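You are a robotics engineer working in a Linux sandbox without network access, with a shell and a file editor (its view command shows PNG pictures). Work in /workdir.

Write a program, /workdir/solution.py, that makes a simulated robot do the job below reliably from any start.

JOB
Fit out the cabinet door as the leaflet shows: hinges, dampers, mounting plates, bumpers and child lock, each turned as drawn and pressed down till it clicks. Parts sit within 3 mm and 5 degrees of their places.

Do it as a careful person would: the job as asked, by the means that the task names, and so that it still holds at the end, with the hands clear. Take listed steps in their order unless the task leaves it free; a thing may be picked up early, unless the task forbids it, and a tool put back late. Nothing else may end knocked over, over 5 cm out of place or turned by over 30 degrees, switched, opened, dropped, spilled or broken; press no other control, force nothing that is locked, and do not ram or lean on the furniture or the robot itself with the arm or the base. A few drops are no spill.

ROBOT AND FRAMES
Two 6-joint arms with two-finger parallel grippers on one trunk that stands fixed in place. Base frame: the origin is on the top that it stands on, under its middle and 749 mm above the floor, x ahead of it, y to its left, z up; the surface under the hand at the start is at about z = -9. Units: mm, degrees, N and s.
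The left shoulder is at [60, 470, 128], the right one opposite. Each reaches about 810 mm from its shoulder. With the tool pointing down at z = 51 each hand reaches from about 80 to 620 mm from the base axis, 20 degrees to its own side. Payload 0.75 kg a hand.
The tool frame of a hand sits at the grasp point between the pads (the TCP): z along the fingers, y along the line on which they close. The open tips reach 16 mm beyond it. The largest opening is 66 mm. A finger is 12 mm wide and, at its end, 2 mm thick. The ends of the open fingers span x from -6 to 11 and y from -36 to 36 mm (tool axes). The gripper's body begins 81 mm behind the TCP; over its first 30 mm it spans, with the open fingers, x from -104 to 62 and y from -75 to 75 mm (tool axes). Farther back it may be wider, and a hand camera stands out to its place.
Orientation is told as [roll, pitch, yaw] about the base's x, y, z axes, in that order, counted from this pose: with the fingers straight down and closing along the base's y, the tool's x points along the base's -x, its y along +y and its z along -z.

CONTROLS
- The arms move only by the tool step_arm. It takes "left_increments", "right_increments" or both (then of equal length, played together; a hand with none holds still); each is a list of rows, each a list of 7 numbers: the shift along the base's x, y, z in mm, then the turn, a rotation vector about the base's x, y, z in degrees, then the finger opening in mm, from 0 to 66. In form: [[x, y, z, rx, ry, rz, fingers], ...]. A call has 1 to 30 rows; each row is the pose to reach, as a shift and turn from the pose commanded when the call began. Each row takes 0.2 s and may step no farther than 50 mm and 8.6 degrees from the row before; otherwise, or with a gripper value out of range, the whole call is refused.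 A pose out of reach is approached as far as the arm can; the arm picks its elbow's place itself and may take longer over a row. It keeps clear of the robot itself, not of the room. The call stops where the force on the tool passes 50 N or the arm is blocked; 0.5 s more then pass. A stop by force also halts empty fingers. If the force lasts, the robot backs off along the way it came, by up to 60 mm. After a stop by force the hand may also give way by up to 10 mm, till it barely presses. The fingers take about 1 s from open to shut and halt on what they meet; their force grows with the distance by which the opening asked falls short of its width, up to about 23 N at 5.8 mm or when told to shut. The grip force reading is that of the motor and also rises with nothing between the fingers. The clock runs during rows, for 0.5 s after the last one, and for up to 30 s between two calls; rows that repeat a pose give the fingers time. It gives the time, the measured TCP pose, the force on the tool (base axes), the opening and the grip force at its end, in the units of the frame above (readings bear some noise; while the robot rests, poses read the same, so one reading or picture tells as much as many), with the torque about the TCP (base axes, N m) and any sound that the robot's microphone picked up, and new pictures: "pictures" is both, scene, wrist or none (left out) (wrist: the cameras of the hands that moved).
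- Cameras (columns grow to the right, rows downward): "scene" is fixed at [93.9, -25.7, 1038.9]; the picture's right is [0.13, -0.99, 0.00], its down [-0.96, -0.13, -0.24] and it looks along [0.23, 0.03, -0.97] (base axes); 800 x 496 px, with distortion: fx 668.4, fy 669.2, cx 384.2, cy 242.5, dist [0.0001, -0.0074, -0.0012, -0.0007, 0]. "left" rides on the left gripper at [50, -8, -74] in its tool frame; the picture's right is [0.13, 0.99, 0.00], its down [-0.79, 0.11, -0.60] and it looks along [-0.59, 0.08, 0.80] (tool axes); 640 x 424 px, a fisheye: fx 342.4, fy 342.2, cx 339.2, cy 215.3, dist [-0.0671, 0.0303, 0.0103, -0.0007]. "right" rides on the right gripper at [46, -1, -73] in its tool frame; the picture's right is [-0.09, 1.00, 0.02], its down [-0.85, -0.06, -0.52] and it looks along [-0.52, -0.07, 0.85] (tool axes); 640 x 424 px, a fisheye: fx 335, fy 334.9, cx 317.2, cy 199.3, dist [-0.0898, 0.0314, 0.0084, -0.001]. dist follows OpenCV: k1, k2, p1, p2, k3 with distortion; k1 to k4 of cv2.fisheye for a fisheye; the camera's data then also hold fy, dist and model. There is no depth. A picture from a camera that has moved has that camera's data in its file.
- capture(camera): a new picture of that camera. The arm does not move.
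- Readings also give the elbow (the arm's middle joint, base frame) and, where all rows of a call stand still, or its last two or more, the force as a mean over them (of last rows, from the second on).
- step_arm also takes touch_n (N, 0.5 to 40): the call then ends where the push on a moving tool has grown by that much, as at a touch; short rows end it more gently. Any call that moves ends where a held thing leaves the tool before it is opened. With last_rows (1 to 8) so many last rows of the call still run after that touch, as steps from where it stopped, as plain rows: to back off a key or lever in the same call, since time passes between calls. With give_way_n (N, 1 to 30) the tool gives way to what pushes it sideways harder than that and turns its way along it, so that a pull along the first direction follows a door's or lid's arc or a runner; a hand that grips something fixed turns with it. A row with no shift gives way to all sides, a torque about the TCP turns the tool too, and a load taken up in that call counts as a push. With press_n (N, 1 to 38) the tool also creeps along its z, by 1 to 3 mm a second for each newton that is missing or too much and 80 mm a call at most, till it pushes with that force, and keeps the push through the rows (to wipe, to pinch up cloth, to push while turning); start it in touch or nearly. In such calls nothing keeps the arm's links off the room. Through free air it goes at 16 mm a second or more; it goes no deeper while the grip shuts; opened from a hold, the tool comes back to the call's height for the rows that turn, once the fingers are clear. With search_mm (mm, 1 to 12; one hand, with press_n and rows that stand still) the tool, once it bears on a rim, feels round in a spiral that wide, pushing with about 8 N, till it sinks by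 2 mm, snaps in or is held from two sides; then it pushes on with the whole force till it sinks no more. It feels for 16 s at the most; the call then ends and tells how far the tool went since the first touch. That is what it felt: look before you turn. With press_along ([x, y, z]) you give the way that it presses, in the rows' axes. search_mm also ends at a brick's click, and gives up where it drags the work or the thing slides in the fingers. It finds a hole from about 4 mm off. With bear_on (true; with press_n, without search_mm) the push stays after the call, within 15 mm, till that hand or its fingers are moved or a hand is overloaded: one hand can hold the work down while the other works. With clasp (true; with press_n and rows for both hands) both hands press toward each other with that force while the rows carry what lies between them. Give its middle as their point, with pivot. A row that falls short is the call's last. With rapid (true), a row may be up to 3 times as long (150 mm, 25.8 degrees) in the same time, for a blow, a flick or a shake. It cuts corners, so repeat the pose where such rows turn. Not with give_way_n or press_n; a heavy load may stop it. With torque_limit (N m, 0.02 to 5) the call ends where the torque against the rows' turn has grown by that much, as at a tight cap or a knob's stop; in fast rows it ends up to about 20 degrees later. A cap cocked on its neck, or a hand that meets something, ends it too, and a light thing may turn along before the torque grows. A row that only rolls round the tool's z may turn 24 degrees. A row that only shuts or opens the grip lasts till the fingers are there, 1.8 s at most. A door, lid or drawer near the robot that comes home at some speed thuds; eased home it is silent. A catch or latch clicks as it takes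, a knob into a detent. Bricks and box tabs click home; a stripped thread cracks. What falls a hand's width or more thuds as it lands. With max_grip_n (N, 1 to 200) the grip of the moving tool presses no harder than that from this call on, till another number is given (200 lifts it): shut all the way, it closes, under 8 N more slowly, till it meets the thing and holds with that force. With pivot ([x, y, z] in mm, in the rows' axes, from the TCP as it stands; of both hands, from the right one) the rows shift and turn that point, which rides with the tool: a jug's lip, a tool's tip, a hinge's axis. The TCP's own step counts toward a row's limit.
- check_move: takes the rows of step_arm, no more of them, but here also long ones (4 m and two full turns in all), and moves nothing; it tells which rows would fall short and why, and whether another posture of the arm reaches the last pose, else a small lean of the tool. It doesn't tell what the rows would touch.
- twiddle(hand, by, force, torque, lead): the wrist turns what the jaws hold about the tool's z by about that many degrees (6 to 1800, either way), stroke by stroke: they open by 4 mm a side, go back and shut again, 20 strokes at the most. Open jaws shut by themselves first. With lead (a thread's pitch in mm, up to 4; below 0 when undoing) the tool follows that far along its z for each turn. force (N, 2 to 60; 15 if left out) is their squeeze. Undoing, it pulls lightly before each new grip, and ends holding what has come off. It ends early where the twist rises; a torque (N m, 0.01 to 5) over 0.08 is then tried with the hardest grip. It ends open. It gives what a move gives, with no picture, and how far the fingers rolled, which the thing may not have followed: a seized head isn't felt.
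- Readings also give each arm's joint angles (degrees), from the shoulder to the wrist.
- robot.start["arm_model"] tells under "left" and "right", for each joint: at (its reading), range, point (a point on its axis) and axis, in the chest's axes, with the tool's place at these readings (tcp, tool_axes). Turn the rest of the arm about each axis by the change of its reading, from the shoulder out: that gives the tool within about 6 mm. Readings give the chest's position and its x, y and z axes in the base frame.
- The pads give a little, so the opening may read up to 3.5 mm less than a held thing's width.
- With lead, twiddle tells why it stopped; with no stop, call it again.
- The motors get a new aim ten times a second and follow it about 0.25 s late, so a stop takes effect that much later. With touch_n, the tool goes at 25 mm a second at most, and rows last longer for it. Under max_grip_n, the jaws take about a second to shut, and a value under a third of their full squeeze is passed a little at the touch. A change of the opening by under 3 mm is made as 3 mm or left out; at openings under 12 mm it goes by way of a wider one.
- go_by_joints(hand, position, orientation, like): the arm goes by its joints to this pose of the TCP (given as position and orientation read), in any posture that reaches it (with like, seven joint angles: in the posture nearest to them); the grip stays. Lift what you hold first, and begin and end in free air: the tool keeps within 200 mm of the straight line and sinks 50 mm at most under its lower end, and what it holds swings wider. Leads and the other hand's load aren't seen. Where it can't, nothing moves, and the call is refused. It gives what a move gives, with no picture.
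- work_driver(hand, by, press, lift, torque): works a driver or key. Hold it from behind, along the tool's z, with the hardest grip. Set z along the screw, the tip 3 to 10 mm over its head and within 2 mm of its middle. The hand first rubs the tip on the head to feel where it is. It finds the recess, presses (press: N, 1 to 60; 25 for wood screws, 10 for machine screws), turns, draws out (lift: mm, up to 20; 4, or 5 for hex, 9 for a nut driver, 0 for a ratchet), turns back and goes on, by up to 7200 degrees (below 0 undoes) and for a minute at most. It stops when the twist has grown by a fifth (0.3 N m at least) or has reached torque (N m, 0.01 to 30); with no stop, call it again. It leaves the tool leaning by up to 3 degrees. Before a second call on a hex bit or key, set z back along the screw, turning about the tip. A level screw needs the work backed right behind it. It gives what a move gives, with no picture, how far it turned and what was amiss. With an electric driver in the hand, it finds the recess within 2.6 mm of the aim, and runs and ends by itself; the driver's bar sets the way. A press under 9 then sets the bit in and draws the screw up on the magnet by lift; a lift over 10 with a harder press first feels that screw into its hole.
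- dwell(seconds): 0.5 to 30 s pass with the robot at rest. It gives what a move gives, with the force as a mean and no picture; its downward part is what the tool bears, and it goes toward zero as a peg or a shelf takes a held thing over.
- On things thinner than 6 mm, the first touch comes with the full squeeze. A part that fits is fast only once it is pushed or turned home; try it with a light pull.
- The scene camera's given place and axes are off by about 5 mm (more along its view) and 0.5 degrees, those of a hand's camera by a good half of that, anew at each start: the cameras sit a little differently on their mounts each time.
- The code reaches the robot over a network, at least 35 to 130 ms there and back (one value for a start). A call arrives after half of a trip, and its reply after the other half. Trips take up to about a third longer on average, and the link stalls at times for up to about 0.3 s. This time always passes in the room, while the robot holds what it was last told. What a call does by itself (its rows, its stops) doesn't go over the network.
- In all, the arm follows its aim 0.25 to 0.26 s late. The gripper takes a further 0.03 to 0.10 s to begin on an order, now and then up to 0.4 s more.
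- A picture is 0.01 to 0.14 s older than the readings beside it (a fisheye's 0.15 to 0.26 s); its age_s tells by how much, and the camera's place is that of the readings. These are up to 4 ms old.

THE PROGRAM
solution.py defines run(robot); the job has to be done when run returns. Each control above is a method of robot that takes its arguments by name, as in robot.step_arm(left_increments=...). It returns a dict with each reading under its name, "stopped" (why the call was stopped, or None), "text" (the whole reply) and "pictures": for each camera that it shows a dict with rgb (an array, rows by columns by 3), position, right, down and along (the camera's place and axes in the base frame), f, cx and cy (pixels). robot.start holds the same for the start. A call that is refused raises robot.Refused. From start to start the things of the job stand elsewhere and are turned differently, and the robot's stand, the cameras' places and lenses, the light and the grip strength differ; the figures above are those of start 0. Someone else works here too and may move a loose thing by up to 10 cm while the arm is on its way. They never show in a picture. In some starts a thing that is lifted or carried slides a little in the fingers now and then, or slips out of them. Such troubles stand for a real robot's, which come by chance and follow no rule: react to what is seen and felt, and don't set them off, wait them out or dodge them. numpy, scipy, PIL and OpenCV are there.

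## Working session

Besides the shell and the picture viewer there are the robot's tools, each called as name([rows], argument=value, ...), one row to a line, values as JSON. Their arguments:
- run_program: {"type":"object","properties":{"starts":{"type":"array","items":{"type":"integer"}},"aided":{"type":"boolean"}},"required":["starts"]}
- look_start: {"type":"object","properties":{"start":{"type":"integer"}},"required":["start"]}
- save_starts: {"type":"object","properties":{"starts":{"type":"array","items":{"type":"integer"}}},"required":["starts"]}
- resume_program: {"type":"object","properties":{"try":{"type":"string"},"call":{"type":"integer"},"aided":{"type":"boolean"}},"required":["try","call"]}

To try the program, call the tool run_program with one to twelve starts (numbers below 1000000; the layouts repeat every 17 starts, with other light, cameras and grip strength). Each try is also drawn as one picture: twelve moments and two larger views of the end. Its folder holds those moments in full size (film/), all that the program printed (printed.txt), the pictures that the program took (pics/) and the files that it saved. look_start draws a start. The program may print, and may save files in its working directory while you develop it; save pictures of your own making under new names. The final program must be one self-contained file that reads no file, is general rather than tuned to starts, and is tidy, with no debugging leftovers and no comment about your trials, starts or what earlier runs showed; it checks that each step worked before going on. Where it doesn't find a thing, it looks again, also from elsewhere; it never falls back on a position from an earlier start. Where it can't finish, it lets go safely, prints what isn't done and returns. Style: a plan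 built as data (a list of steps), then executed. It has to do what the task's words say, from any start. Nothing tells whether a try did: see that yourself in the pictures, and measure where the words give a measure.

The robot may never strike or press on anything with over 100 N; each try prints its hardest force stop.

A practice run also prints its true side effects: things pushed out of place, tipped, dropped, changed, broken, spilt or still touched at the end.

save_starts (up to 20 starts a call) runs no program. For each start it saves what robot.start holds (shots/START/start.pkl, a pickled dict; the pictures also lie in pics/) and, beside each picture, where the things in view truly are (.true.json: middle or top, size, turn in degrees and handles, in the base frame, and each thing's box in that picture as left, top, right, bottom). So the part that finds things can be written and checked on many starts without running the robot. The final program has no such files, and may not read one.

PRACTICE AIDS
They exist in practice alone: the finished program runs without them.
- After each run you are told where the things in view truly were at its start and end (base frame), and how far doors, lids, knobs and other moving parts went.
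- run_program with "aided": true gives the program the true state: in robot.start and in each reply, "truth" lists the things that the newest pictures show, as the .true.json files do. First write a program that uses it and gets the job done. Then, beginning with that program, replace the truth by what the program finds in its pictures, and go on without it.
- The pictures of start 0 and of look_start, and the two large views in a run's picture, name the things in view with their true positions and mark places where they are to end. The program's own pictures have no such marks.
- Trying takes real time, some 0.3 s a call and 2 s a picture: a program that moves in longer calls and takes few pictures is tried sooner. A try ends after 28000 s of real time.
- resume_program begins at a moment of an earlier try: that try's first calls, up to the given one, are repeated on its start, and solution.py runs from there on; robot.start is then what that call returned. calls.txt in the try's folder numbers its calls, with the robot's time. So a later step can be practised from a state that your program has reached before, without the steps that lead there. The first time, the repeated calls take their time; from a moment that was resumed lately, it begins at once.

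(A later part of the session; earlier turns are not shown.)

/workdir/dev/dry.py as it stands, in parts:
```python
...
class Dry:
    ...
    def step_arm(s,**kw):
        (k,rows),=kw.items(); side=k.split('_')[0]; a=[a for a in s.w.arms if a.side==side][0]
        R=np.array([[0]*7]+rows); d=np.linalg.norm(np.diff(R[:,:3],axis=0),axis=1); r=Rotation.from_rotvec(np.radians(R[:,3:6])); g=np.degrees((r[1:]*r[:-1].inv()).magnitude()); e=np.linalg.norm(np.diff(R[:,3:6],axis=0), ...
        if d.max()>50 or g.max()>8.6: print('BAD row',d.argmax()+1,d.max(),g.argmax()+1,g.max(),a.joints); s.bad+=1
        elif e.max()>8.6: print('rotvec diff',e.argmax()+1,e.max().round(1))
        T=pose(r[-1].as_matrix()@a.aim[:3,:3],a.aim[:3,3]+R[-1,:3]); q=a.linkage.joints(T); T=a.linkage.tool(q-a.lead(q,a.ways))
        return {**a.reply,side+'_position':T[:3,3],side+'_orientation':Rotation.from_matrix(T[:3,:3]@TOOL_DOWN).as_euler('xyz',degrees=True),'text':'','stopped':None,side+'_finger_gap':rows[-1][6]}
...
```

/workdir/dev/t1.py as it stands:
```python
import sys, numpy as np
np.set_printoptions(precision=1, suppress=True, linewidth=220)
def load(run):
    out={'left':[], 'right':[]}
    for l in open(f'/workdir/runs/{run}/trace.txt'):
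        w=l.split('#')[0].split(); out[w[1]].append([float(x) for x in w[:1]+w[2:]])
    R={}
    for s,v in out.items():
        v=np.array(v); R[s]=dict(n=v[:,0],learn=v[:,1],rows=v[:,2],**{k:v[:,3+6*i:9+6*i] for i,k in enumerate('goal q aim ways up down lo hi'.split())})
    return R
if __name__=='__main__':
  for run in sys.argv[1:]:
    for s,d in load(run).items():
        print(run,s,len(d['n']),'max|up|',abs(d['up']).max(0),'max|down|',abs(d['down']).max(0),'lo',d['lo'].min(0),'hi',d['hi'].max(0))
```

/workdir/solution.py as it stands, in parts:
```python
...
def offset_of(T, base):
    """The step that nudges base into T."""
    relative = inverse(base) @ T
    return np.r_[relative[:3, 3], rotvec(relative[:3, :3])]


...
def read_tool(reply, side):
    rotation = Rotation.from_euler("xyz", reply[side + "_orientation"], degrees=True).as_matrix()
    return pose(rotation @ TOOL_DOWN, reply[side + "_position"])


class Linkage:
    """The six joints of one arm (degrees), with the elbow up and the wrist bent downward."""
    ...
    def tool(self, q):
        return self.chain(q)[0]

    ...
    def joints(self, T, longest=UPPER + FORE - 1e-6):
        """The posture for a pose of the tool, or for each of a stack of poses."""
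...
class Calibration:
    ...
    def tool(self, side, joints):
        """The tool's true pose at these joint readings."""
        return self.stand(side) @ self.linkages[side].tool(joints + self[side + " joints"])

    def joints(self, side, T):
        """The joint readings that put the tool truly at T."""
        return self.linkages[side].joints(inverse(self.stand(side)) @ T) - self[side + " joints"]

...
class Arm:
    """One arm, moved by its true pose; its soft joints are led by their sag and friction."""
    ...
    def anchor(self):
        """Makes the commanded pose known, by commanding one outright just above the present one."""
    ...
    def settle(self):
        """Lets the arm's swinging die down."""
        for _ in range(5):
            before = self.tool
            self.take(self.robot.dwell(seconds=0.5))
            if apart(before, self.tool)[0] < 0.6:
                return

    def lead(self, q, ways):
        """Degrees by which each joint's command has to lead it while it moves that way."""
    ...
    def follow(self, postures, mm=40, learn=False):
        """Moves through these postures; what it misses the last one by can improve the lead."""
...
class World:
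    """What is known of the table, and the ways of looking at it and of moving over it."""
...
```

```bash
cd /workdir && cat src/*.py | grep -v '#D$' > solution.py; cat >> solution.py <<'E'


def run(robot):
    np.set_printoptions(precision=2, suppress=True, linewidth=200)
    L = Linkage("right")
    def show(tag):
        r = robot.dwell(seconds=1.5); T = read_tool(r, "right")
        print(tag, (T - L.tool(World.PARKED))[:3, 3], L.joints(T) - World.PARKED)
        return r
    def there_and_back():
        robot.step_arm(right_increments=[[0, 0, z, 0, 0, 0, 66] for z in (20, 40, 30, 20, 10, 5, 0, 0)])
    show("after the left stop")
    there_and_back(); show("up and back 1")
    there_and_back(); r = show("up and back 2")
    p = np.array(r["left_position"]) + [0, 0, 40]
    robot.go_by_joints(hand="left", position=p.tolist(), orientation=r["left_orientation"], like=r["left_joint angles"])
    there_and_back(); show("after left go_by_joints, up and back")
    for i in range(2):
        r = robot.step_arm(right_increments=[[x, 0, 0, 0, 0, 0, 66] for x in range(40, 400, 40)])
        print(r["stopped"], [l for l in r["text"].splitlines() if "reach" in l or "command" in l], [k for k in r if "right" not in k and "left" not in k])
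        show("out")
        robot.step_arm(right_increments=[[-x, 0, 0, 0, 0, 0, 66] for x in range(40, 240, 40)]); show("200 back")
E
```

```text
(no output)
```

resume_program(try="033_start370", call=253)

```text
start 370: the program ran to its end; ended at 435 s after 16 calls; force stops 0; side effects: none; picture: runs/037_start370/film.png
truly, at the start (base frame, mm): bored cabinet door middle [399.0, 99.0, 9.0], turned -80.0 degrees; cup hinge middle [406.0, 367.0, 52.0], turned -91.0 degrees; cup hinge middle [479.0, -162.0, 52.0], turned -77.0 degrees; hinge damper middle [311.0, 256.0, 9.0], turned 107.0 degrees; hinge damper middle [445.0, -293.0, 9.0], turned 91.0 degrees; mounting plate middle [349.0, 392.0, 50.0], turned 81.0 degrees; mounting plate middle [425.0, -199.0, 50.0], turned 103.0 degrees; door bumper middle [209.0, 351.0, 5.0], turned -1.0 degrees; door bumper middle [309.0, -298.0, 5.0], turned -54.0 degrees; child lock middle [266.0, -185.0, 12.0], turned 103.0 degrees; second hinge board middle [411.0, -175.0, 17.0], turned -79.0 degrees; door leaflet middle [638.0, 135.0, 123.0], turned -85.0 degrees; first hinge board middle [337.0, 368.0, 17.0], turned -91.0 degrees
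truly, at the end (base frame, mm): bored cabinet door middle [399.0, 99.0, 9.0], turned -80.0 degrees; cup hinge middle [478.0, 208.0, 50.0], turned -80.0 degrees; cup hinge middle [479.0, -162.0, 52.0], turned -77.0 degrees; hinge damper middle [311.0, 256.0, 9.0], turned 107.0 degrees; hinge damper middle [445.0, -293.0, 9.0], turned 91.0 degrees; mounting plate middle [349.0, 392.0, 50.0], turned 81.0 degrees; mounting plate middle [425.0, -199.0, 50.0], turned 103.0 degrees; door bumper middle [209.0, 351.0, 5.0], turned -1.0 degrees; door bumper middle [309.0, -298.0, 5.0], turned -54.0 degrees; child lock middle [266.0, -185.0, 12.0], turned 103.0 degrees; door leaflet middle [638.0, 135.0, 123.0], turned -85.0 degrees; first hinge board middle [337.0, 368.0, 17.0], turned -91.0 degrees; second hinge board middle [411.0, -175.0, 17.0], turned -79.0 degrees
after the left stop [-1.49 -1.07 -0.86] [-0.25 -0.2   0.35 -0.   -0.05 -0.05]
up and back 1 [-0.29 -1.07  0.94] [-0.22 -0.17 -0.02  0.   -0.01 -0.02]
up and back 2 [-0.09 -0.97  0.54] [-0.2  -0.13  0.02 -0.   -0.09  0.  ]
after left go_by_joints, up and back [ 0.31 -1.17  1.54] [-0.23 -0.12 -0.18  0.    0.   -0.03]
None ['right hand out of reach, approached as far as the arm can: row 7 (row 7: the arm is stretched; short by 35.0 mm and 0.0 degrees)'] ['stopped', 'text', 't', 'chest position', 'chest axes', 'pictures']
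out [244.91  -2.97  -6.86] [  2.    61.49 -88.3    0.02  27.31   2.21]
200 back [46.21  0.63 -3.66] [ 0.87  8.83 -8.24 -0.09 -0.29  0.98]
None ['right hand out of reach, approached as far as the arm can: row 6 (row 6: the arm is stretched; short by 40.0 mm and 0.0 degrees)'] ['stopped', 'text', 't', 'chest position', 'chest axes', 'pictures']
out [245.21  -1.57  -6.76] [  2.19  61.39 -88.14  -0.09  27.15   2.35]
200 back [46.61  1.43 -3.86] [ 1.08  8.89 -8.27 -0.19 -0.32  1.18]
```

```bash
cd /workdir && sed -n '302,311p' runs/033_start370/calls.txt; cat src/*.py | grep -v '#D$' > solution.py; cat >> solution.py <<'E'


def run(robot):
    print(robot.start["text"][-900:])
E
grep -n "ROBOT_COLUMNS" -A3 src/30_models.py; sed -n 60,118p src/74_survey.py; grep -n "^def survey" -A25 src/76_parts.py
```

```text
302 458.7 s step_arm
303 459.9 s dwell
304 461.0 s dwell
305 461.1 s capture
306 464.9 s step_arm
307 470.2 s step_arm
308 471.3 s dwell
309 471.5 s capture
310 473.8 s step_arm
311 474.9 s dwell
89:ROBOT_COLUMNS = [(0, 0, 115, 60), (0, 0, 900, 25), (60, 470, 170, 78), (60, -470, 170, 78), (60, 470, 9, 98), (60, -470, 9, 98)]
90-TIP = np.array([3.4, 0.2, 15.85])       # the middle between the fingertips, in the tool frame
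91-FINGER_SECTIONS = [(15.85, -1.57, 8.42, -0.05, 1.7), (-42, -22.4, 19.8, 5.76, 27.5),
92-                   (-51, -26, 28, 6.6, 31.5), (-66, -28, 30, 8, 34)]
    """Adds the boards that show in the views and are not known yet."""
    chart, shape, top = Chart(), world.shapes[BOARDS[0]], BOARD_TOP * world.scale
    edges = chart.edges(views, pose(None, (world.table + top) * Z))
    rim = (abs(shape.points[:, 2] - top) < 0.1) & ~shape.flat
    while kinds := set(BOARDS) - {slab.kind for slab in world.slabs.values()}:
        for slab in world.slabs.values():
            edges[chart.over(slab, 4)] = 0
        _, T = chart.match(edges, shape.points[rim], shape.tangents[rim], np.arange(0, 180, 1.5))
        T = shifted(T, world.table * Z)
        near = best_views(views, apply(T, shape.corners), 8)
        fits = {(kind, flip): fit_shape(world.shapes[kind], T @ pose(turn(Z, flip)), near, stiffness((5, 5, 1), (0.2, 0.2, 3)), (6, 3, 2))
                for kind in sorted(kinds) for flip in (0, 180)}
        (kind, _), fit = max(fits.items(), key=lambda item: item[1].score)
        if fit.score < 0.45:
            return
        world.add_slab(kind, fit.pose)


def locate(world, slab, views):
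    """A slab's fit near its last place, or None if the views show too little of that."""
    shape, level = slab.shape, stiffness((5, 5, 0.02), (0.01, 0.01, 2))
    views = [world.screened(view, slab) for view in best_views(views, apply(slab.pose, shape.cloud[::9, :3]), 6)]
    still = fit_shape(shape, slab.pose, views, stiffness((1, 1, 0.02), (0.01, 0.01, 0.3)), (4, 3, 2))
    if still.support - still.merit < 12:
        return None
    fits = [fit_shape(shape, slab.pose, views, level, (14, 8, 4, 2))]
    if fits[0].score < 0.68:
        chart = Chart(slab.centre[:2] - shape.radius - 120, slab.centre[:2] + shape.radius + 120)
        top = (DOOR_TOP if slab.kind == "door" else BOARD_TOP) * world.scale
        rim = abs(shape.points[:, 2] - top) < 0.1
        edges = chart.edges(views, pose(None, (world.table + top) * Z))
        for other in set(world.slabs.values()) - {slab}:
            edges[chart.over(other, 3)] = 0
        _, T = chart.match(edges, shape.points[rim], shape.tangents[rim], heading(slab.pose) + np.arange(-45, 46, 1.5))
        fits.append(fit_shape(shape, shifted(T, world.table * Z), views, level, (10, 6, 3, 2)))
    best = max(fits, key=lambda fit: fit.merit)
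    note(slab.kind[0] + " %.2f/%d" % (still.score, still.merit))  #D
    return best if best.score > 0.55 and best.merit > max(1.2 * still.merit, 0) + 8 else still


def watch(world, views):
    """Follows the slabs' small shifts; a slab that has been moved farther calls for a new survey."""
    for slab in world.slabs.values():
        if fit := locate(world, slab, views):
            way = np.linalg.norm(apply(fit.pose, slab.shape.corners) - apply(slab.pose, slab.shape.corners), axis=1).max()
            note("%.1f" % way)  #D
            if fit.score > 0.55 and fit.merit > 15:
                world.shift(slab, fit.pose)
            if fit.score < 0.27 or way > 8:
                world.stale = True
                raise Trouble(f"the {slab.kind} has been moved")


def best_views(views, points, count):
    """The views that show most of the points from nearest by."""
    merits = [view.sees(points).mean() / np.linalg.norm(view.eye - points.mean(0)) ** 2 for view in views]
    return [views[i] for i in np.argsort(merits)[::-1][:count] if merits[i] > 0]


272:def survey(world):
273-    """Looks over the whole table for what has been moved or lost."""
274-    views = [view for arm in world.arms for view in overflight(world, arm)]
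275-    keep("survey", views, world)  #D
276-    for slab in world.slabs.values():
277-        if (fit := locate(world, slab, views)) and fit.score > 0.5:
278-            world.shift(slab, fit.pose)
279-    find_boards(world, views)
280-    world.parts = [part for part in world.parts if part.clicked or not is_gone(world, part, views)]
281-    world.stale = False
282-    seek_parts(world, views)
283-
284-
```

resume_program(try="033_start370", call=307)

```text
start 370: the program ran to its end; ended at 470 s after 0 calls; force stops 0; side effects: none; picture: runs/038_start370/film.png
truly, at the start (base frame, mm): bored cabinet door middle [399.0, 99.0, 9.0], turned -80.0 degrees; cup hinge middle [406.0, 367.0, 52.0], turned -91.0 degrees; cup hinge middle [479.0, -162.0, 52.0], turned -77.0 degrees; hinge damper middle [311.0, 256.0, 9.0], turned 107.0 degrees; hinge damper middle [445.0, -293.0, 9.0], turned 91.0 degrees; mounting plate middle [349.0, 392.0, 50.0], turned 81.0 degrees; mounting plate middle [425.0, -199.0, 50.0], turned 103.0 degrees; door bumper middle [209.0, 351.0, 5.0], turned -1.0 degrees; door bumper middle [309.0, -298.0, 5.0], turned -54.0 degrees; child lock middle [266.0, -185.0, 12.0], turned 103.0 degrees; second hinge board middle [411.0, -175.0, 17.0], turned -79.0 degrees; door leaflet middle [638.0, 135.0, 123.0], turned -85.0 degrees; first hinge board middle [337.0, 368.0, 17.0], turned -91.0 degrees
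truly, at the end (base frame, mm): bored cabinet door middle [399.0, 99.0, 9.0], turned -80.0 degrees; cup hinge middle [478.0, 208.0, 50.0], turned -80.0 degrees; cup hinge middle [479.0, -162.0, 52.0], turned -77.0 degrees; hinge damper middle [311.0, 256.0, 9.0], turned 107.0 degrees; hinge damper middle [445.0, -293.0, 9.0], turned 91.0 degrees; mounting plate middle [349.0, 392.0, 50.0], turned 81.0 degrees; mounting plate middle [425.0, -199.0, 50.0], turned 103.0 degrees; door bumper middle [209.0, 351.0, 5.0], turned -1.0 degrees; door bumper middle [309.0, -298.0, 5.0], turned -54.0 degrees; child lock middle [266.0, -185.0, 12.0], turned 103.0 degrees; first hinge board middle [337.0, 368.0, 17.0], turned -91.0 degrees; second hinge board middle [411.0, -175.0, 17.0], turned -79.0 degrees
t: 470.2
left_position: [338.5, 494.9, 233.4]
left_orientation: [0.0, 0.2, 5.3]
left_wrist_force: [-5.1, -1.0, -3.6]
left_ft_torque: [0.01, -0.08, 0.11]
left_finger_gap: 65.9
left_grasp_force: 0.0
left_joint angles: [-5.1, -14.9, 0.0, 104.9, 0.0, 90.3, 0.1]
left_elbow: [40.9, 468.1, 432.9]
right_position: [165.6, 38.7, 190.0]
right_orientation: [0.6, 7.5, 127.2]
right_wrist_force: [-3.3, -16.7, -5.6]
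right_ft_torque: [0.02, -0.02, -0.1]
right_finger_gap: 65.9
right_grasp_force: 0.0
right_joint angles: [80.2, 43.9, 0.0, 29.6, -5.4, 112.0, -48.8]
right_elbow: [103.3, -223.0, 302.9]
right joints allow a turn about the tool's z of: [220.0, -120.0]
chest position: [-0.0, -0.1, 128.1]
chest axes: [[1.0, 0.0, 0.0], [0.0, 1.0, 0.0], [0.0, 0.0, 1.0]]
```

```bash
cd /workdir && cat src/*.py | grep -v '#D$' > solution.py; cat >> solution.py <<'E'


def run(robot):
    np.set_printoptions(precision=2, suppress=True, linewidth=200)
    L = Linkage("right")
    def show(tag):
        r = robot.dwell(seconds=1.5); T = read_tool(r, "right")
        print(tag, (T - L.tool(World.PARKED))[:3, 3], L.joints(T) - World.PARKED)
        return r
    def there_and_back():
        robot.step_arm(right_increments=[[0, 0, z, 0, 0, 0, 66] for z in (20, 40, 30, 20, 10, 5, 0, 0)])
    show("before")
    there_and_back(); show("up and back 1")
    there_and_back(); r = show("up and back 2")
E
```

```text
(no output)
```

resume_program(try="033_start370", call=306)

```text
start 370: the program ran to its end; ended at 476 s after 5 calls; force stops 0; side effects: none; picture: runs/039_start370/film.png
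truly, at the start (base frame, mm): bored cabinet door middle [399.0, 99.0, 9.0], turned -80.0 degrees; cup hinge middle [406.0, 367.0, 52.0], turned -91.0 degrees; cup hinge middle [479.0, -162.0, 52.0], turned -77.0 degrees; hinge damper middle [311.0, 256.0, 9.0], turned 107.0 degrees; hinge damper middle [445.0, -293.0, 9.0], turned 91.0 degrees; mounting plate middle [349.0, 392.0, 50.0], turned 81.0 degrees; mounting plate middle [425.0, -199.0, 50.0], turned 103.0 degrees; door bumper middle [209.0, 351.0, 5.0], turned -1.0 degrees; door bumper middle [309.0, -298.0, 5.0], turned -54.0 degrees; child lock middle [266.0, -185.0, 12.0], turned 103.0 degrees; second hinge board middle [411.0, -175.0, 17.0], turned -79.0 degrees; door leaflet middle [638.0, 135.0, 123.0], turned -85.0 degrees; first hinge board middle [337.0, 368.0, 17.0], turned -91.0 degrees
truly, at the end (base frame, mm): bored cabinet door middle [399.0, 99.0, 9.0], turned -80.0 degrees; cup hinge middle [478.0, 208.0, 50.0], turned -80.0 degrees; cup hinge middle [479.0, -162.0, 52.0], turned -77.0 degrees; hinge damper middle [311.0, 256.0, 9.0], turned 107.0 degrees; hinge damper middle [445.0, -293.0, 9.0], turned 91.0 degrees; mounting plate middle [349.0, 392.0, 50.0], turned 81.0 degrees; mounting plate middle [425.0, -199.0, 50.0], turned 103.0 degrees; door bumper middle [209.0, 351.0, 5.0], turned -1.0 degrees; door bumper middle [309.0, -298.0, 5.0], turned -54.0 degrees; child lock middle [266.0, -185.0, 12.0], turned 103.0 degrees; first hinge board middle [337.0, 368.0, 17.0], turned -91.0 degrees; second hinge board middle [411.0, -175.0, 17.0], turned -79.0 degrees
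before [-1.49 -1.07 -0.76] [-0.25 -0.2   0.33 -0.   -0.03 -0.05]
up and back 1 [ 0.31 -1.17  0.84] [-0.23 -0.05 -0.11  0.   -0.04 -0.03]
up and back 2 [ 0.31 -1.17  0.84] [-0.23 -0.05 -0.11  0.   -0.04 -0.03]
```

```bash
cd /workdir/dev && export OMP_NUM_THREADS=1 OPENBLAS_NUM_THREADS=1; python - <<'E'
from t1 import *
d=load('035_start370')['right']
for i in range(len(d['n'])):
    if 9<i<62 or abs(d['goal'][i][5]+49)<1.5: print(int(d['n'][i]),int(d['learn'][i]),d['goal'][i],d['q'][i]-d['goal'][i])
E
cd ..; python dev/j1.py 033_start370 340 400 | grep -v "^322"
```

```text
62 0 [ 49.4  44.6  27.   -4.9 113.1   0.5] [-0.2  0.4 -0.5 -0.2  0.5 -0. ]
65 0 [ 27.5  44.6  27.   -5.  113.1   0.5] [-0.3 -0.8 -0.6 -0.1  0.8 -0.2]
68 0 [-4.4 17.1 73.1 -5.3 94.5  0.2] [-0.1 -0.2  0.1 -0.2 -0.2 -0.1]
71 0 [17.5 17.2 73.  -5.2 94.5  0.2] [ 0.1  0.2 -0.2  0.  -0.3 -0.2]
74 0 [39.5 17.3 72.8 -5.1 94.6  0.1] [ 0.3  0.7 -0.8  0.2  0.   0.3]
77 0 [60.4 17.4 72.6 -5.  94.7  0. ] [ 0.2 -0.1  0.   0.1  0.2 -0. ]
80 0 [81.3 17.4 72.4 -5.  94.7 -0.1] [ 0.2 -0.2 -0.   0.1 -0.1 -0.2]
83 0 [83.3 -3.  99.5 -5.  88.1 -0.1] [-0.1  0.1 -0.5  0.1  0.3  0.1]
87 0 [55.5 -3.1 99.6 -5.1 88.1  0.1] [-0.  -0.5  0.3 -0.2  0.1  0.3]
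90 0 [27.6 -3.2 99.8 -5.2 88.1  0.2] [-0.1 -0.2  0.9 -0.2 -0.2 -0.2]
93 0 [ -0.4  -3.3 100.   -5.3  88.    0.3] [-0.1  0.1  0.2 -0.2 -0.   0.2]
96 0 [-20.2 -23.3 119.2  -5.4  88.8   0.4] [ 0.3  0.1 -0.2 -0.1  0.   0.4]
100 0 [ 13.8 -23.1 119.   -5.2  88.8   0.4] [-0.4  0.4  0.   0.1 -0.2 -0.4]
103 0 [ 47.6 -22.9 118.9  -5.1  88.7   0.2] [-0.1 -0.2 -0.3  0.1  0.2 -0.4]
106 0 [ 81.3 -22.9 118.7  -5.   88.7  -0.1] [-0.   0.4 -0.2  0.1  0.1  0.1]
109 0 [ -5. -15. 105.   0.  90.   0.] [-0.1  0.1  0.2 -0.1  0.1  0.1]
161 0 [ 41.6  -1.6 121.8  -5.2  58.5 133.8] [-0.   0.1 -0.2 -0.1  0.2 -0.2]
164 0 [ 39.8  -6.1 126.9  -5.2  57.8  47. ] [ 0.2  0.1 -0.2 -0.2 -0.1  0.3]
167 0 [ 34.6  -4.2 124.8  -5.3  58.1 -48.1] [ 0.1  0.   0.3 -0.1 -0.   0.4]
170 0 [  36.4    0.2  119.6   -5.3   58.9 -131.4] [ 0.1 -0.   0.3 -0.1 -0.1  0.2]
174 0 [ -5. -15. 105.   0.  90.   0.] [-0.1 -0.   0.2 -0.1  0.  -0.2]
282 0 [  36.7   21.8   80.7   -4.8   61.2 -107. ] [ 0.1 -0.2  0.1  0.1 -0.2  0.2]
286 0 [ 37.2  31.   64.5  -5.3  83.2 -21.3] [ 0.   0.1 -0.5 -0.2  0.3 -0.2]
289 0 [31.5 31.3 65.4  9.6 84.  36.6] [-0.   0.2 -0.1 -0.1  0.2 -0.3]
292 0 [ 41.1  20.9  82.3  -6.   60.5 132.9] [ 0.1 -0.   0.1 -0.2 -0.2  0. ]
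297 0 [  47.8   10.6  104.   -40.4   34.6 -123.3] [ 0.   0.   0.1 -0.4 -0.2  0.5]
300 0 [  47.8   13.2  106.6  -45.9   30.9 -116.8] [ 0.  -0.1 -0.1  0.3  0.2 -0.1]
303 1 [  47.5   14.1  106.1  -46.1   30.4 -116.8] [ 0.  -0.   0.2 -0.1  0.1  0. ]
304 1 [  47.2   14.9  105.7  -46.4   30.  -116.5] [ 0.1 -0.   0.1 -0.   0.2 -0.2]
305 1 [  47.    15.7  105.3  -46.8   29.5 -116.3] [-0.1 -0.1  0.2  0.5 -0.3 -0.4]
306 1 [  46.7   16.6  105.   -47.1   29.1 -116. ] [-0.  -0.1  0.1  0.5 -0.1 -0.4]
307 1 [  46.5   17.2  104.6  -47.4   28.7 -115.8] [-0.   0.   0.1  0.2 -0.2 -0.1]
308 1 [  46.4   17.8  104.3  -47.6   28.4 -115.7] [ 0.2  0.1 -0.1 -0.1  0.2  0.4]
309 1 [  46.2   18.3  104.   -47.8   28.1 -115.5] [ 0.1  0.   0.1 -1.  -0.3  0.6]
311 0 [  46.2   15.3  101.3  -42.2   32.4 -122.9] [-0.1  0.   0.1  0.4 -0.2 -0.7]
315 0 [  57.1   50.1   27.   -31.8   71.6 -135.9] [ 0.2 -0.5  1.4 -0.1 -0.7  0.5]
318 0 [  57.2   49.9   43.3  -36.    58.3 -126. ] [ 0.   0.2  0.2 -0.3 -0.3  0.5]
321 1 [  57.2   49.9   44.   -36.1   57.6 -125.6] [-0.   0.1  0.2 -0.1  0.  -0.1]
322 1 [  57.2   50.    44.6  -36.4   57.1 -125.2] [-0.1  0.   0.   0.  -0.1  0.2]
323 1 [  57.2   50.1   45.   -36.5   56.6 -124.9] [-0.1 -0.   0.4 -0.2 -0.4  0.4]
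324 1 [  57.2   50.2   45.4  -36.7   56.2 -124.6] [-0.1  0.2 -0.1  0.   0.2  0. ]
329 0 [  57.4   50.1   44.9  -37.6   56.5 -124.5] [ 0.   0.1  0.   0.2 -0.1 -0.4]
330 0 [  57.5   51.2   42.5  -36.2   58.  -125.5] [-0.1 -0.1  0.4 -0.2 -0.2 -0.1]
331 1 [  57.5   51.2   42.9  -36.3   57.7 -125.2] [ 0.1  0.  -0.  -0.2  0.2  0.2]
332 1 [  57.5   51.3   43.2  -36.5   57.3 -125. ] [-0.1 -0.1  0.4  0.1 -0.4  0.1]
333 1 [  57.5   51.3   43.5  -36.6   57.  -124.8] [-0.1  0.  -0.1 -0.1  0.   0.3]
334 1 [  57.5   51.4   43.7  -36.7   56.8 -124.6] [-0.   0.  -0.2 -0.   0.2  0.1]
342 0 [  59.3   46.7   50.4  -38.3   56.5 -121.8] [ 0.   0.1 -0.5 -0.1 -0.1 -0.2]
344 0 [ -5. -15. 105.   0.  90.   0.] [-0.1  0.2 -0.8  0.   0.2 -0.3]
541 0 [  25.9   19.9   90.8   -5.4   68.  -130.9] [-0.1 -0.1 -0.3 -0.1 -0.  -0.2]
544 0 [ 24.7  15.4  97.6  -5.4  65.6 -47.2] [-0.2 -0.  -0.6  0.3  0.3 -0.6]
548 0 [ 28.4  13.7 100.3  -5.4  64.7  46.5] [-0.1  0.1 -0.6  0.   0.2 -0.4]
625 0 [ 79.3  44.5  27.   -4.6 113.  -49.4] [ 0.4  0.2 -0.4 -0.   0.  -0.1]
628 0 [ 57.4  44.6  27.   -4.8 113.1 -49.4] [-0.4 -0.2  1.1 -0.1 -0.6 -0.1]
631 0 [ 35.5  44.6  27.   -5.1 113.1 -49.4] [-0.4  0.  -0.2 -0.3  0.  -0.4]
634 0 [  3.8  17.   73.1  -5.5  94.5 -49.6] [-0.2 -0.  -0.3 -0.2  0.1 -0.5]
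637 0 [ 25.7  17.2  72.9  -5.3  94.6 -49.7] [ 0.2  0.3 -0.5  0.1  0.5 -0.1]
641 0 [ 47.5  17.4  72.6  -5.1  94.7 -49.8] [ 0.2  0.7 -0.5  0.1  0.5 -0. ]
644 0 [ 68.3  17.5  72.4  -5.   94.7 -50. ] [ 0.3 -0.2 -0.3 -0.   0.3  0.1]
647 0 [ 63.4  -3.   99.5  -5.   88.1 -50. ] [ 0.1  0.1 -0.9 -0.1  0.3 -0. ]
651 0 [ 35.7  -3.1  99.7  -5.2  88.1 -49.7] [-0.1 -0.4 -0.1 -0.3  0.3 -0.2]
654 0 [  7.9  -3.4  99.9  -5.5  88.1 -49.4] [-0.1  0.   0.3 -0.3  0.2 -0.2]
657 0 [-11.8 -23.5 119.2  -5.6  88.8 -49.1] [ 0.1 -0.1 -0.6  0.   0.1  0. ]
661 0 [ 22.  -23.1 119.   -5.3  88.8 -49.3] [ 0.2  0.1 -0.3  0.1  0.2 -0. ]
664 0 [ 55.6 -22.9 118.8  -5.   88.7 -49.8] [-0.2  0.7 -0.4  0.2  0.  -0.4]
667 0 [ 89.  -22.9 118.7  -4.8  88.7 -50.3] [-0.3 -0.1 -0.5  0.1  0.2 -0.6]
673 0 [ 23.6   2.7 115.4  -5.4  60.5 -47.6] [-0.1  0.2 -0.9  0.2  0.4 -0.2]
1188 0 [ 34.   -4.7 125.1  -5.3  58.3 -48.2] [-0.3  0.3 -0.1  0.  -0.1 -0.7]
1295 0 [ 53.7   3.6 113.7  -5.1  61.4 -47.9] [ 0.   0.2 -0.1 -0.   0.1  0.1]
     S1.9 D1.1 D1.2
342 pic 382 right [ 268.9 -533.4  195.6] [-11.  -23.2 119.7  -6.5  88.7 -48.3] tilt 8
     S1.7 D1.1
345 pic 385 right [ 270.7 -403.5  194.6] [ 23.  -22.4 119.3  -6.   88.6 -48.2] tilt 8
     S1.6 D1.2
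348 pic 388 right [ 199.6 -295.1  197.3] [ 56.6 -22.4 118.7  -5.9  88.5 -48.5] tilt 8
     S1.8 D1.2 D1.1
352 pic 392 right [  78.8 -245.9  198.6] [ 90.1 -22.3 118.3  -5.5  88.6 -49.2] tilt 7
     S17.3 S0.9 S4.1 D1.1
357 pic 398 left [481.3 182.1 127.9] [ 32.9  30.   65.8   3.8  81.4 131.2] tilt 5
     S3.7 D1.2 D1.1
361 pic 402 left [456.9 197.4 128.1] [33.  23.9 75.8  3.6 77.6 47.2] tilt 4
     S2.9 D1.2
364 pic 405 left [448.8 202.1 124.7] [ 39.3  23.4  77.8 -11.5  78.4  -8.9] tilt 11
     S5.2 D1.2
367 pic 408 left [458.9 244.4 125.1] [  28.1    2.2  116.3    7.9   23.5 -136.3] tilt 38
     S5.0 D1.2
370 pic 412 left [478.5 205.5 125.9] [  30.8   27.3   70.8    3.8   79.9 -120. ] tilt 4
     S1.2 S1.0 S1.1 S1.0 S1.1 S1.4 S1.3 S1.2 S1.6 S6.1 S1.1 S3.9 D1.1 D1.1
385 pic 427 right [ 455.1 -145.8  122.7] [ 41.2  20.5  84.1  -5.5  58.2 133. ] tilt 18
     S3.9 D1.2 D1.1
389 pic 432 right [ 470.2 -179.2  116.1] [31.4 31.7 65.8 10.1 83.9 36.3] tilt 10
     S3.3 D1.2
392 pic 435 right [ 475.1 -176.7  122.6] [ 37.4  31.4  64.5  -5.6  83.5 -20.4] tilt 6
     S3.9 D1.1 D1.2
396 pic 439 right [ 481.4 -172.8  123.6] [  37.3   21.6   82.    -6.4   59.7 -105.1] tilt 18
     S5.4 D1.1
399 pic 442 right [ 449.8 -148.2  134.7] [  48.3   10.9  105.2  -44.2   33.6 -118.8] tilt 44
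```

resume_program(try="033_start370", call=357)

```text
start 370: the program ran to its end; ended at 554 s after 5 calls; force stops 0; side effects: none; picture: runs/040_start370/film.png
truly, at the start (base frame, mm): bored cabinet door middle [399.0, 99.0, 9.0], turned -80.0 degrees; cup hinge middle [406.0, 367.0, 52.0], turned -91.0 degrees; cup hinge middle [479.0, -162.0, 52.0], turned -77.0 degrees; hinge damper middle [311.0, 256.0, 9.0], turned 107.0 degrees; hinge damper middle [445.0, -293.0, 9.0], turned 91.0 degrees; mounting plate middle [349.0, 392.0, 50.0], turned 81.0 degrees; mounting plate middle [425.0, -199.0, 50.0], turned 103.0 degrees; door bumper middle [209.0, 351.0, 5.0], turned -1.0 degrees; door bumper middle [309.0, -298.0, 5.0], turned -54.0 degrees; child lock middle [266.0, -185.0, 12.0], turned 103.0 degrees; second hinge board middle [411.0, -175.0, 17.0], turned -79.0 degrees; door leaflet middle [638.0, 135.0, 123.0], turned -85.0 degrees; first hinge board middle [337.0, 368.0, 17.0], turned -91.0 degrees
truly, at the end (base frame, mm): bored cabinet door middle [399.0, 99.0, 9.0], turned -80.0 degrees; cup hinge middle [478.0, 208.0, 50.0], turned -80.0 degrees; cup hinge middle [479.0, -162.0, 52.0], turned -77.0 degrees; hinge damper middle [311.0, 256.0, 9.0], turned 107.0 degrees; hinge damper middle [445.0, -293.0, 9.0], turned 91.0 degrees; mounting plate middle [349.0, 392.0, 50.0], turned 81.0 degrees; mounting plate middle [425.0, -199.0, 50.0], turned 103.0 degrees; door bumper middle [209.0, 351.0, 5.0], turned -1.0 degrees; door bumper middle [309.0, -298.0, 5.0], turned -54.0 degrees; child lock middle [266.0, -185.0, 12.0], turned 103.0 degrees; door leaflet middle [638.0, 135.0, 123.0], turned -85.0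 degrees; first hinge board middle [337.0, 368.0, 17.0], turned -91.0 degrees; second hinge board middle [411.0, -175.0, 17.0], turned -79.0 degrees
before [-2.39  0.03 -6.46] [ 0.11  0.42  0.85 -0.2   0.03  0.01]
up and back 1 [ 1.31 -0.47 -2.56] [-0.    0.71 -0.18 -0.1   0.17  0.1 ]
up and back 2 [ 1.61 -0.67 -2.36] [-0.04  0.77 -0.27 -0.1   0.2   0.06]
```

```bash
cd /workdir && cat src/*.py | grep -v '#D$' > solution.py; cat >> solution.py <<'E'


def run(robot):
    np.set_printoptions(precision=1, suppress=True, linewidth=200)
    arm = Arm(robot, "right"); P = World.PARKED; A = P + [20, 15, 15, -5, -25, 30]
    arm.aim = arm.linkage.tool(P + arm.lead(P, np.array([-1, -1, -1, 1, 1, -1.])))
    A = P + [15, 6, 4, -5, -10, 30]
    def trip(tag):
        out = []
        for q in (A, P):
            arm.follow([q], 20); arm.settle()
            o = offset_of(read_tool(arm.reply, "right"), arm.linkage.tool(q)); out += [o[:3], np.degrees(o[3:])]
        print(tag, *out)
    def left():
        robot.step_arm(left_increments=[[0, 0, z, 0, 0, 0, 40] for z in (0, 0, 0, 10, 20, 10, 5)])
    trip("first   "); trip("again   ")
    left(); trip("left    "); left(); trip("left    ")
    robot.dwell(seconds=30); trip("wait    ")
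    r = robot.dwell(seconds=1); p = np.array(r["left_position"]) + [0, 0, 40]
    robot.go_by_joints(hand="left", position=p.tolist(), orientation=r["left_orientation"], like=r["left_joint angles"]); trip("left gbj")
    robot.capture(camera="left"); trip("capture ")
    arm.anchor(); trip("anchored")
    left(); trip("left    ")
E
```

```text
(no output)
```

resume_program(try="033_start370", call=253)

```text
start 370: the program crashed; ended at 403 s after 1 calls; force stops 0; side effects: none; picture: runs/041_start370/film.png
truly, at the start (base frame, mm): bored cabinet door middle [399.0, 99.0, 9.0], turned -80.0 degrees; cup hinge middle [406.0, 367.0, 52.0], turned -91.0 degrees; cup hinge middle [479.0, -162.0, 52.0], turned -77.0 degrees; hinge damper middle [311.0, 256.0, 9.0], turned 107.0 degrees; hinge damper middle [445.0, -293.0, 9.0], turned 91.0 degrees; mounting plate middle [349.0, 392.0, 50.0], turned 81.0 degrees; mounting plate middle [425.0, -199.0, 50.0], turned 103.0 degrees; door bumper middle [209.0, 351.0, 5.0], turned -1.0 degrees; door bumper middle [309.0, -298.0, 5.0], turned -54.0 degrees; child lock middle [266.0, -185.0, 12.0], turned 103.0 degrees; second hinge board middle [411.0, -175.0, 17.0], turned -79.0 degrees; door leaflet middle [638.0, 135.0, 123.0], turned -85.0 degrees; first hinge board middle [337.0, 368.0, 17.0], turned -91.0 degrees
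truly, at the end (base frame, mm): bored cabinet door middle [399.0, 99.0, 9.0], turned -80.0 degrees; cup hinge middle [478.0, 208.0, 50.0], turned -80.0 degrees; cup hinge middle [479.0, -162.0, 52.0], turned -77.0 degrees; hinge damper middle [311.0, 256.0, 9.0], turned 107.0 degrees; hinge damper middle [445.0, -293.0, 9.0], turned 91.0 degrees; mounting plate middle [349.0, 392.0, 50.0], turned 81.0 degrees; mounting plate middle [425.0, -199.0, 50.0], turned 103.0 degrees; door bumper middle [209.0, 351.0, 5.0], turned -1.0 degrees; door bumper middle [309.0, -298.0, 5.0], turned -54.0 degrees; child lock middle [266.0, -185.0, 12.0], turned 103.0 degrees; door leaflet middle [638.0, 135.0, 123.0], turned -85.0 degrees; first hinge board middle [337.0, 368.0, 17.0], turned -91.0 degrees; second hinge board middle [411.0, -175.0, 17.0], turned -79.0 degrees
Traceback (most recent call last):
  File "solution.py", line 2341, in run
    trip("first   "); trip("again   ")
    ~~~~^^^^^^^^^^^^
  File "solution.py", line 2336, in trip
    arm.follow([q], 20); arm.settle()
    ~~~~~~~~~~^^^^^^^^^
  File "solution.py", line 862, in follow
    self.send(aims[1:] + aims[-1:] * learn)
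    ~~~~~~~~~^^^^^^^^^^^^^^^^^^^^^^^^^^^^^^
  File "solution.py", line 838, in send
    self.take(self.robot.step_arm(**{self.side + "_increments": rows}))
    ~~~~~~~~~^^^^^^^^^^^^^^^^^^^^^^^^^^^^^^^^^^^^^^^^^^^^^^^^^^^^^^^^^^
  File "solution.py", line 811, in take
    self.pops += [apply(self.tool, TIP)] * ("pop" in heard)
                        ^^^^^^^^^
  File "solution.py", line 759, in tool
    return self.pose_at(self.joints)
           ~~~~~~~~~~~~^^^^^^^^^^^^^
  File "solution.py", line 773, in pose_at
    return self.calibration.tool(self.side, q)
           ^^^^^^^^^^^^^^^^^^^^^
AttributeError: 'NoneType' object has no attribute 'tool'
```

resume_program(try="033_start370", call=249)

```text
start 370: the program crashed; ended at 397 s after 1 calls; force stops 0; side effects: dr hinge0 is still touched; picture: runs/042_start370/film.png
truly, at the start (base frame, mm): bored cabinet door middle [399.0, 99.0, 9.0], turned -80.0 degrees; cup hinge middle [406.0, 367.0, 52.0], turned -91.0 degrees; cup hinge middle [479.0, -162.0, 52.0], turned -77.0 degrees; hinge damper middle [311.0, 256.0, 9.0], turned 107.0 degrees; hinge damper middle [445.0, -293.0, 9.0], turned 91.0 degrees; mounting plate middle [349.0, 392.0, 50.0], turned 81.0 degrees; mounting plate middle [425.0, -199.0, 50.0], turned 103.0 degrees; door bumper middle [209.0, 351.0, 5.0], turned -1.0 degrees; door bumper middle [309.0, -298.0, 5.0], turned -54.0 degrees; child lock middle [266.0, -185.0, 12.0], turned 103.0 degrees; second hinge board middle [411.0, -175.0, 17.0], turned -79.0 degrees; door leaflet middle [638.0, 135.0, 123.0], turned -85.0 degrees; first hinge board middle [337.0, 368.0, 17.0], turned -91.0 degrees
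truly, at the end (base frame, mm): bored cabinet door middle [399.0, 99.0, 9.0], turned -80.0 degrees; cup hinge middle [479.0, 208.0, 77.0], turned -79.0 degrees; cup hinge middle [479.0, -162.0, 52.0], turned -77.0 degrees; hinge damper middle [311.0, 256.0, 9.0], turned 107.0 degrees; hinge damper middle [445.0, -293.0, 9.0], turned 91.0 degrees; mounting plate middle [349.0, 392.0, 50.0], turned 81.0 degrees; mounting plate middle [425.0, -199.0, 50.0], turned 103.0 degrees; door bumper middle [209.0, 351.0, 5.0], turned -1.0 degrees; door bumper middle [309.0, -298.0, 5.0], turned -54.0 degrees; child lock middle [266.0, -185.0, 12.0], turned 103.0 degrees; door leaflet middle [638.0, 135.0, 123.0], turned -85.0 degrees; first hinge board middle [337.0, 368.0, 17.0], turned -91.0 degrees; second hinge board middle [411.0, -175.0, 17.0], turned -79.0 degrees
Traceback (most recent call last):
  File "solution.py", line 2341, in run
    trip("first   "); trip("again   ")
    ~~~~^^^^^^^^^^^^
  File "solution.py", line 2336, in trip
    arm.follow([q], 20); arm.settle()
    ~~~~~~~~~~^^^^^^^^^
  File "solution.py", line 862, in follow
    self.send(aims[1:] + aims[-1:] * learn)
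    ~~~~~~~~~^^^^^^^^^^^^^^^^^^^^^^^^^^^^^^
  File "solution.py", line 838, in send
    self.take(self.robot.step_arm(**{self.side + "_increments": rows}))
    ~~~~~~~~~^^^^^^^^^^^^^^^^^^^^^^^^^^^^^^^^^^^^^^^^^^^^^^^^^^^^^^^^^^
  File "solution.py", line 811, in take
    self.pops += [apply(self.tool, TIP)] * ("pop" in heard)
                        ^^^^^^^^^
  File "solution.py", line 759, in tool
    return self.pose_at(self.joints)
           ~~~~~~~~~~~~^^^^^^^^^^^^^
  File "solution.py", line 773, in pose_at
    return self.calibration.tool(self.side, q)
           ^^^^^^^^^^^^^^^^^^^^^
AttributeError: 'NoneType' object has no attribute 'tool'
```

```bash
cd /workdir && sed -i 's|    arm = Arm(robot, "right"); P = World.PARKED;|    arm = Arm(robot, "right"); arm.pose_at = arm.linkage.tool; P = World.PARKED;|' solution.py && tail -20 solution.py | head -5
```

```text
    np.set_printoptions(precision=1, suppress=True, linewidth=200)
    arm = Arm(robot, "right"); arm.pose_at = arm.linkage.tool; P = World.PARKED; A = P + [20, 15, 15, -5, -25, 30]
    arm.aim = arm.linkage.tool(P + arm.lead(P, np.array([-1, -1, -1, 1, 1, -1.])))
    A = P + [15, 6, 4, -5, -10, 30]
    def trip(tag):
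```

resume_program(try="033_start370", call=253)

```text
start 370: the program ran to its end; ended at 498 s after 48 calls; force stops 0; side effects: none; picture: runs/043_start370/film.png
truly, at the start (base frame, mm): bored cabinet door middle [399.0, 99.0, 9.0], turned -80.0 degrees; cup hinge middle [406.0, 367.0, 52.0], turned -91.0 degrees; cup hinge middle [479.0, -162.0, 52.0], turned -77.0 degrees; hinge damper middle [311.0, 256.0, 9.0], turned 107.0 degrees; hinge damper middle [445.0, -293.0, 9.0], turned 91.0 degrees; mounting plate middle [349.0, 392.0, 50.0], turned 81.0 degrees; mounting plate middle [425.0, -199.0, 50.0], turned 103.0 degrees; door bumper middle [209.0, 351.0, 5.0], turned -1.0 degrees; door bumper middle [309.0, -298.0, 5.0], turned -54.0 degrees; child lock middle [266.0, -185.0, 12.0], turned 103.0 degrees; second hinge board middle [411.0, -175.0, 17.0], turned -79.0 degrees; door leaflet middle [638.0, 135.0, 123.0], turned -85.0 degrees; first hinge board middle [337.0, 368.0, 17.0], turned -91.0 degrees
truly, at the end (base frame, mm): bored cabinet door middle [399.0, 99.0, 9.0], turned -80.0 degrees; cup hinge middle [478.0, 208.0, 50.0], turned -80.0 degrees; cup hinge middle [479.0, -162.0, 52.0], turned -77.0 degrees; hinge damper middle [311.0, 256.0, 9.0], turned 107.0 degrees; hinge damper middle [445.0, -293.0, 9.0], turned 91.0 degrees; mounting plate middle [349.0, 392.0, 50.0], turned 81.0 degrees; mounting plate middle [425.0, -199.0, 50.0], turned 103.0 degrees; door bumper middle [209.0, 351.0, 5.0], turned -1.0 degrees; door bumper middle [309.0, -298.0, 5.0], turned -54.0 degrees; child lock middle [266.0, -185.0, 12.0], turned 103.0 degrees; door leaflet middle [638.0, 135.0, 123.0], turned -85.0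 degrees; first hinge board middle [337.0, 368.0, 17.0], turned -91.0 degrees; second hinge board middle [411.0, -175.0, 17.0], turned -79.0 degrees
first    [1.3 0.6 4.9] [0.  0.9 0.3] [ 1.8 -0.1  5.6] [0.5 1.1 0.2]
again    [ 2.1 -0.4  4.2] [0.2 0.8 0.1] [ 3.1 -0.8  7.2] [-0.   1.2  0.2]
left     [1.  1.1 5. ] [-0.1  0.8  0.2] [2.2 0.2 6.2] [0.3 1.1 0.1]
left     [ 1.  -0.4  5.1] [0.1 0.7 0.3] [2.9 0.1 6.2] [0.3 1.  0.2]
wait     [1.9 1.1 5.7] [ 0.1  0.9 -0.1] [ 2.5 -1.1  6.2] [0.1 1.2 0.2]
left gbj [ 1.5 -0.1  5.4] [ 0.   0.7 -0.1] [ 2.4 -0.9  6.1] [0.1 1.  0.3]
capture  [2.1 0.6 5.2] [0.  0.7 0.2] [ 3.  -0.4  7.3] [0.3 1.1 0.2]
anchored [-0.6  0.1 -1. ] [-0.1 -0.3 -0.1] [0.5 0.3 1.1] [ 0.1  0.1 -0.1]
left     [-0.4 -0.2  0.1] [-0.1  0.   0.1] [ 0.8 -0.3  1.7] [ 0.3  0.3 -0.1]
```

resume_program(try="033_start370", call=249)

```text
start 370: the program ran to its end; ended at 489 s after 46 calls; force stops 0; side effects: none; picture: runs/044_start370/film.png
truly, at the start (base frame, mm): bored cabinet door middle [399.0, 99.0, 9.0], turned -80.0 degrees; cup hinge middle [406.0, 367.0, 52.0], turned -91.0 degrees; cup hinge middle [479.0, -162.0, 52.0], turned -77.0 degrees; hinge damper middle [311.0, 256.0, 9.0], turned 107.0 degrees; hinge damper middle [445.0, -293.0, 9.0], turned 91.0 degrees; mounting plate middle [349.0, 392.0, 50.0], turned 81.0 degrees; mounting plate middle [425.0, -199.0, 50.0], turned 103.0 degrees; door bumper middle [209.0, 351.0, 5.0], turned -1.0 degrees; door bumper middle [309.0, -298.0, 5.0], turned -54.0 degrees; child lock middle [266.0, -185.0, 12.0], turned 103.0 degrees; second hinge board middle [411.0, -175.0, 17.0], turned -79.0 degrees; door leaflet middle [638.0, 135.0, 123.0], turned -85.0 degrees;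 first hinge board middle [337.0, 368.0, 17.0], turned -91.0 degrees
truly, at the end (base frame, mm): bored cabinet door middle [399.0, 99.0, 9.0], turned -80.0 degrees; cup hinge middle [481.0, 209.0, 48.0], turned -80.0 degrees; cup hinge middle [479.0, -162.0, 52.0], turned -77.0 degrees; hinge damper middle [311.0, 256.0, 9.0], turned 107.0 degrees; hinge damper middle [445.0, -293.0, 9.0], turned 91.0 degrees; mounting plate middle [349.0, 392.0, 50.0], turned 81.0 degrees; mounting plate middle [425.0, -199.0, 50.0], turned 103.0 degrees; door bumper middle [209.0, 351.0, 5.0], turned -1.0 degrees; door bumper middle [309.0, -298.0, 5.0], turned -54.0 degrees; child lock middle [266.0, -185.0, 12.0], turned 103.0 degrees; door leaflet middle [638.0, 135.0, 123.0], turned -85.0 degrees; first hinge board middle [337.0, 368.0, 17.0], turned -91.0 degrees; second hinge board middle [411.0, -175.0, 17.0], turned -79.0 degrees
first    [ 0.1 -0.1 -0.5] [ 0.1 -0.1  0.1] [ 1.1 -0.4  0.9] [-0.   0.3  0.2]
again    [ 0.1  0.  -0.1] [ 0.1 -0.2  0.1] [ 0.8 -0.1  0.6] [ 0.1 -0.  -0.2]
left     [-0.2 -0.1 -0.9] [-0.1 -0.1 -0.2] [ 1.  -1.2  0.5] [0.1 0.2 0.1]
left     [ 0.8 -0.3 -0.5] [-0.2  0.  -0.1] [0.7 0.2 1.6] [0.1 0.  0.1]
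wait     [ 0.1  0.6 -0.8] [ 0.  -0.2 -0.2] [ 0.7 -0.   1.5] [ 0.4  0.1 -0. ]
left gbj [-0.7 -0.4 -0.6] [-0.3 -0.3 -0. ] [ 1.2 -0.4  0.6] [-0.2  0.1  0. ]
capture  [-0.2  0.2  0.2] [-0.1 -0.1 -0.1] [ 1.4 -0.1  1.4] [0.3 0.2 0.1]
anchored [-0.2 -0.   0. ] [ 0.1 -0.2 -0.1] [ 1.  -0.8  1.6] [ 0.1  0.2 -0.1]
left     [-0.6  0.1 -0.3] [ 0.  -0.2 -0.1] [ 0.4 -0.9  1.2] [0. 0. 0.]
```

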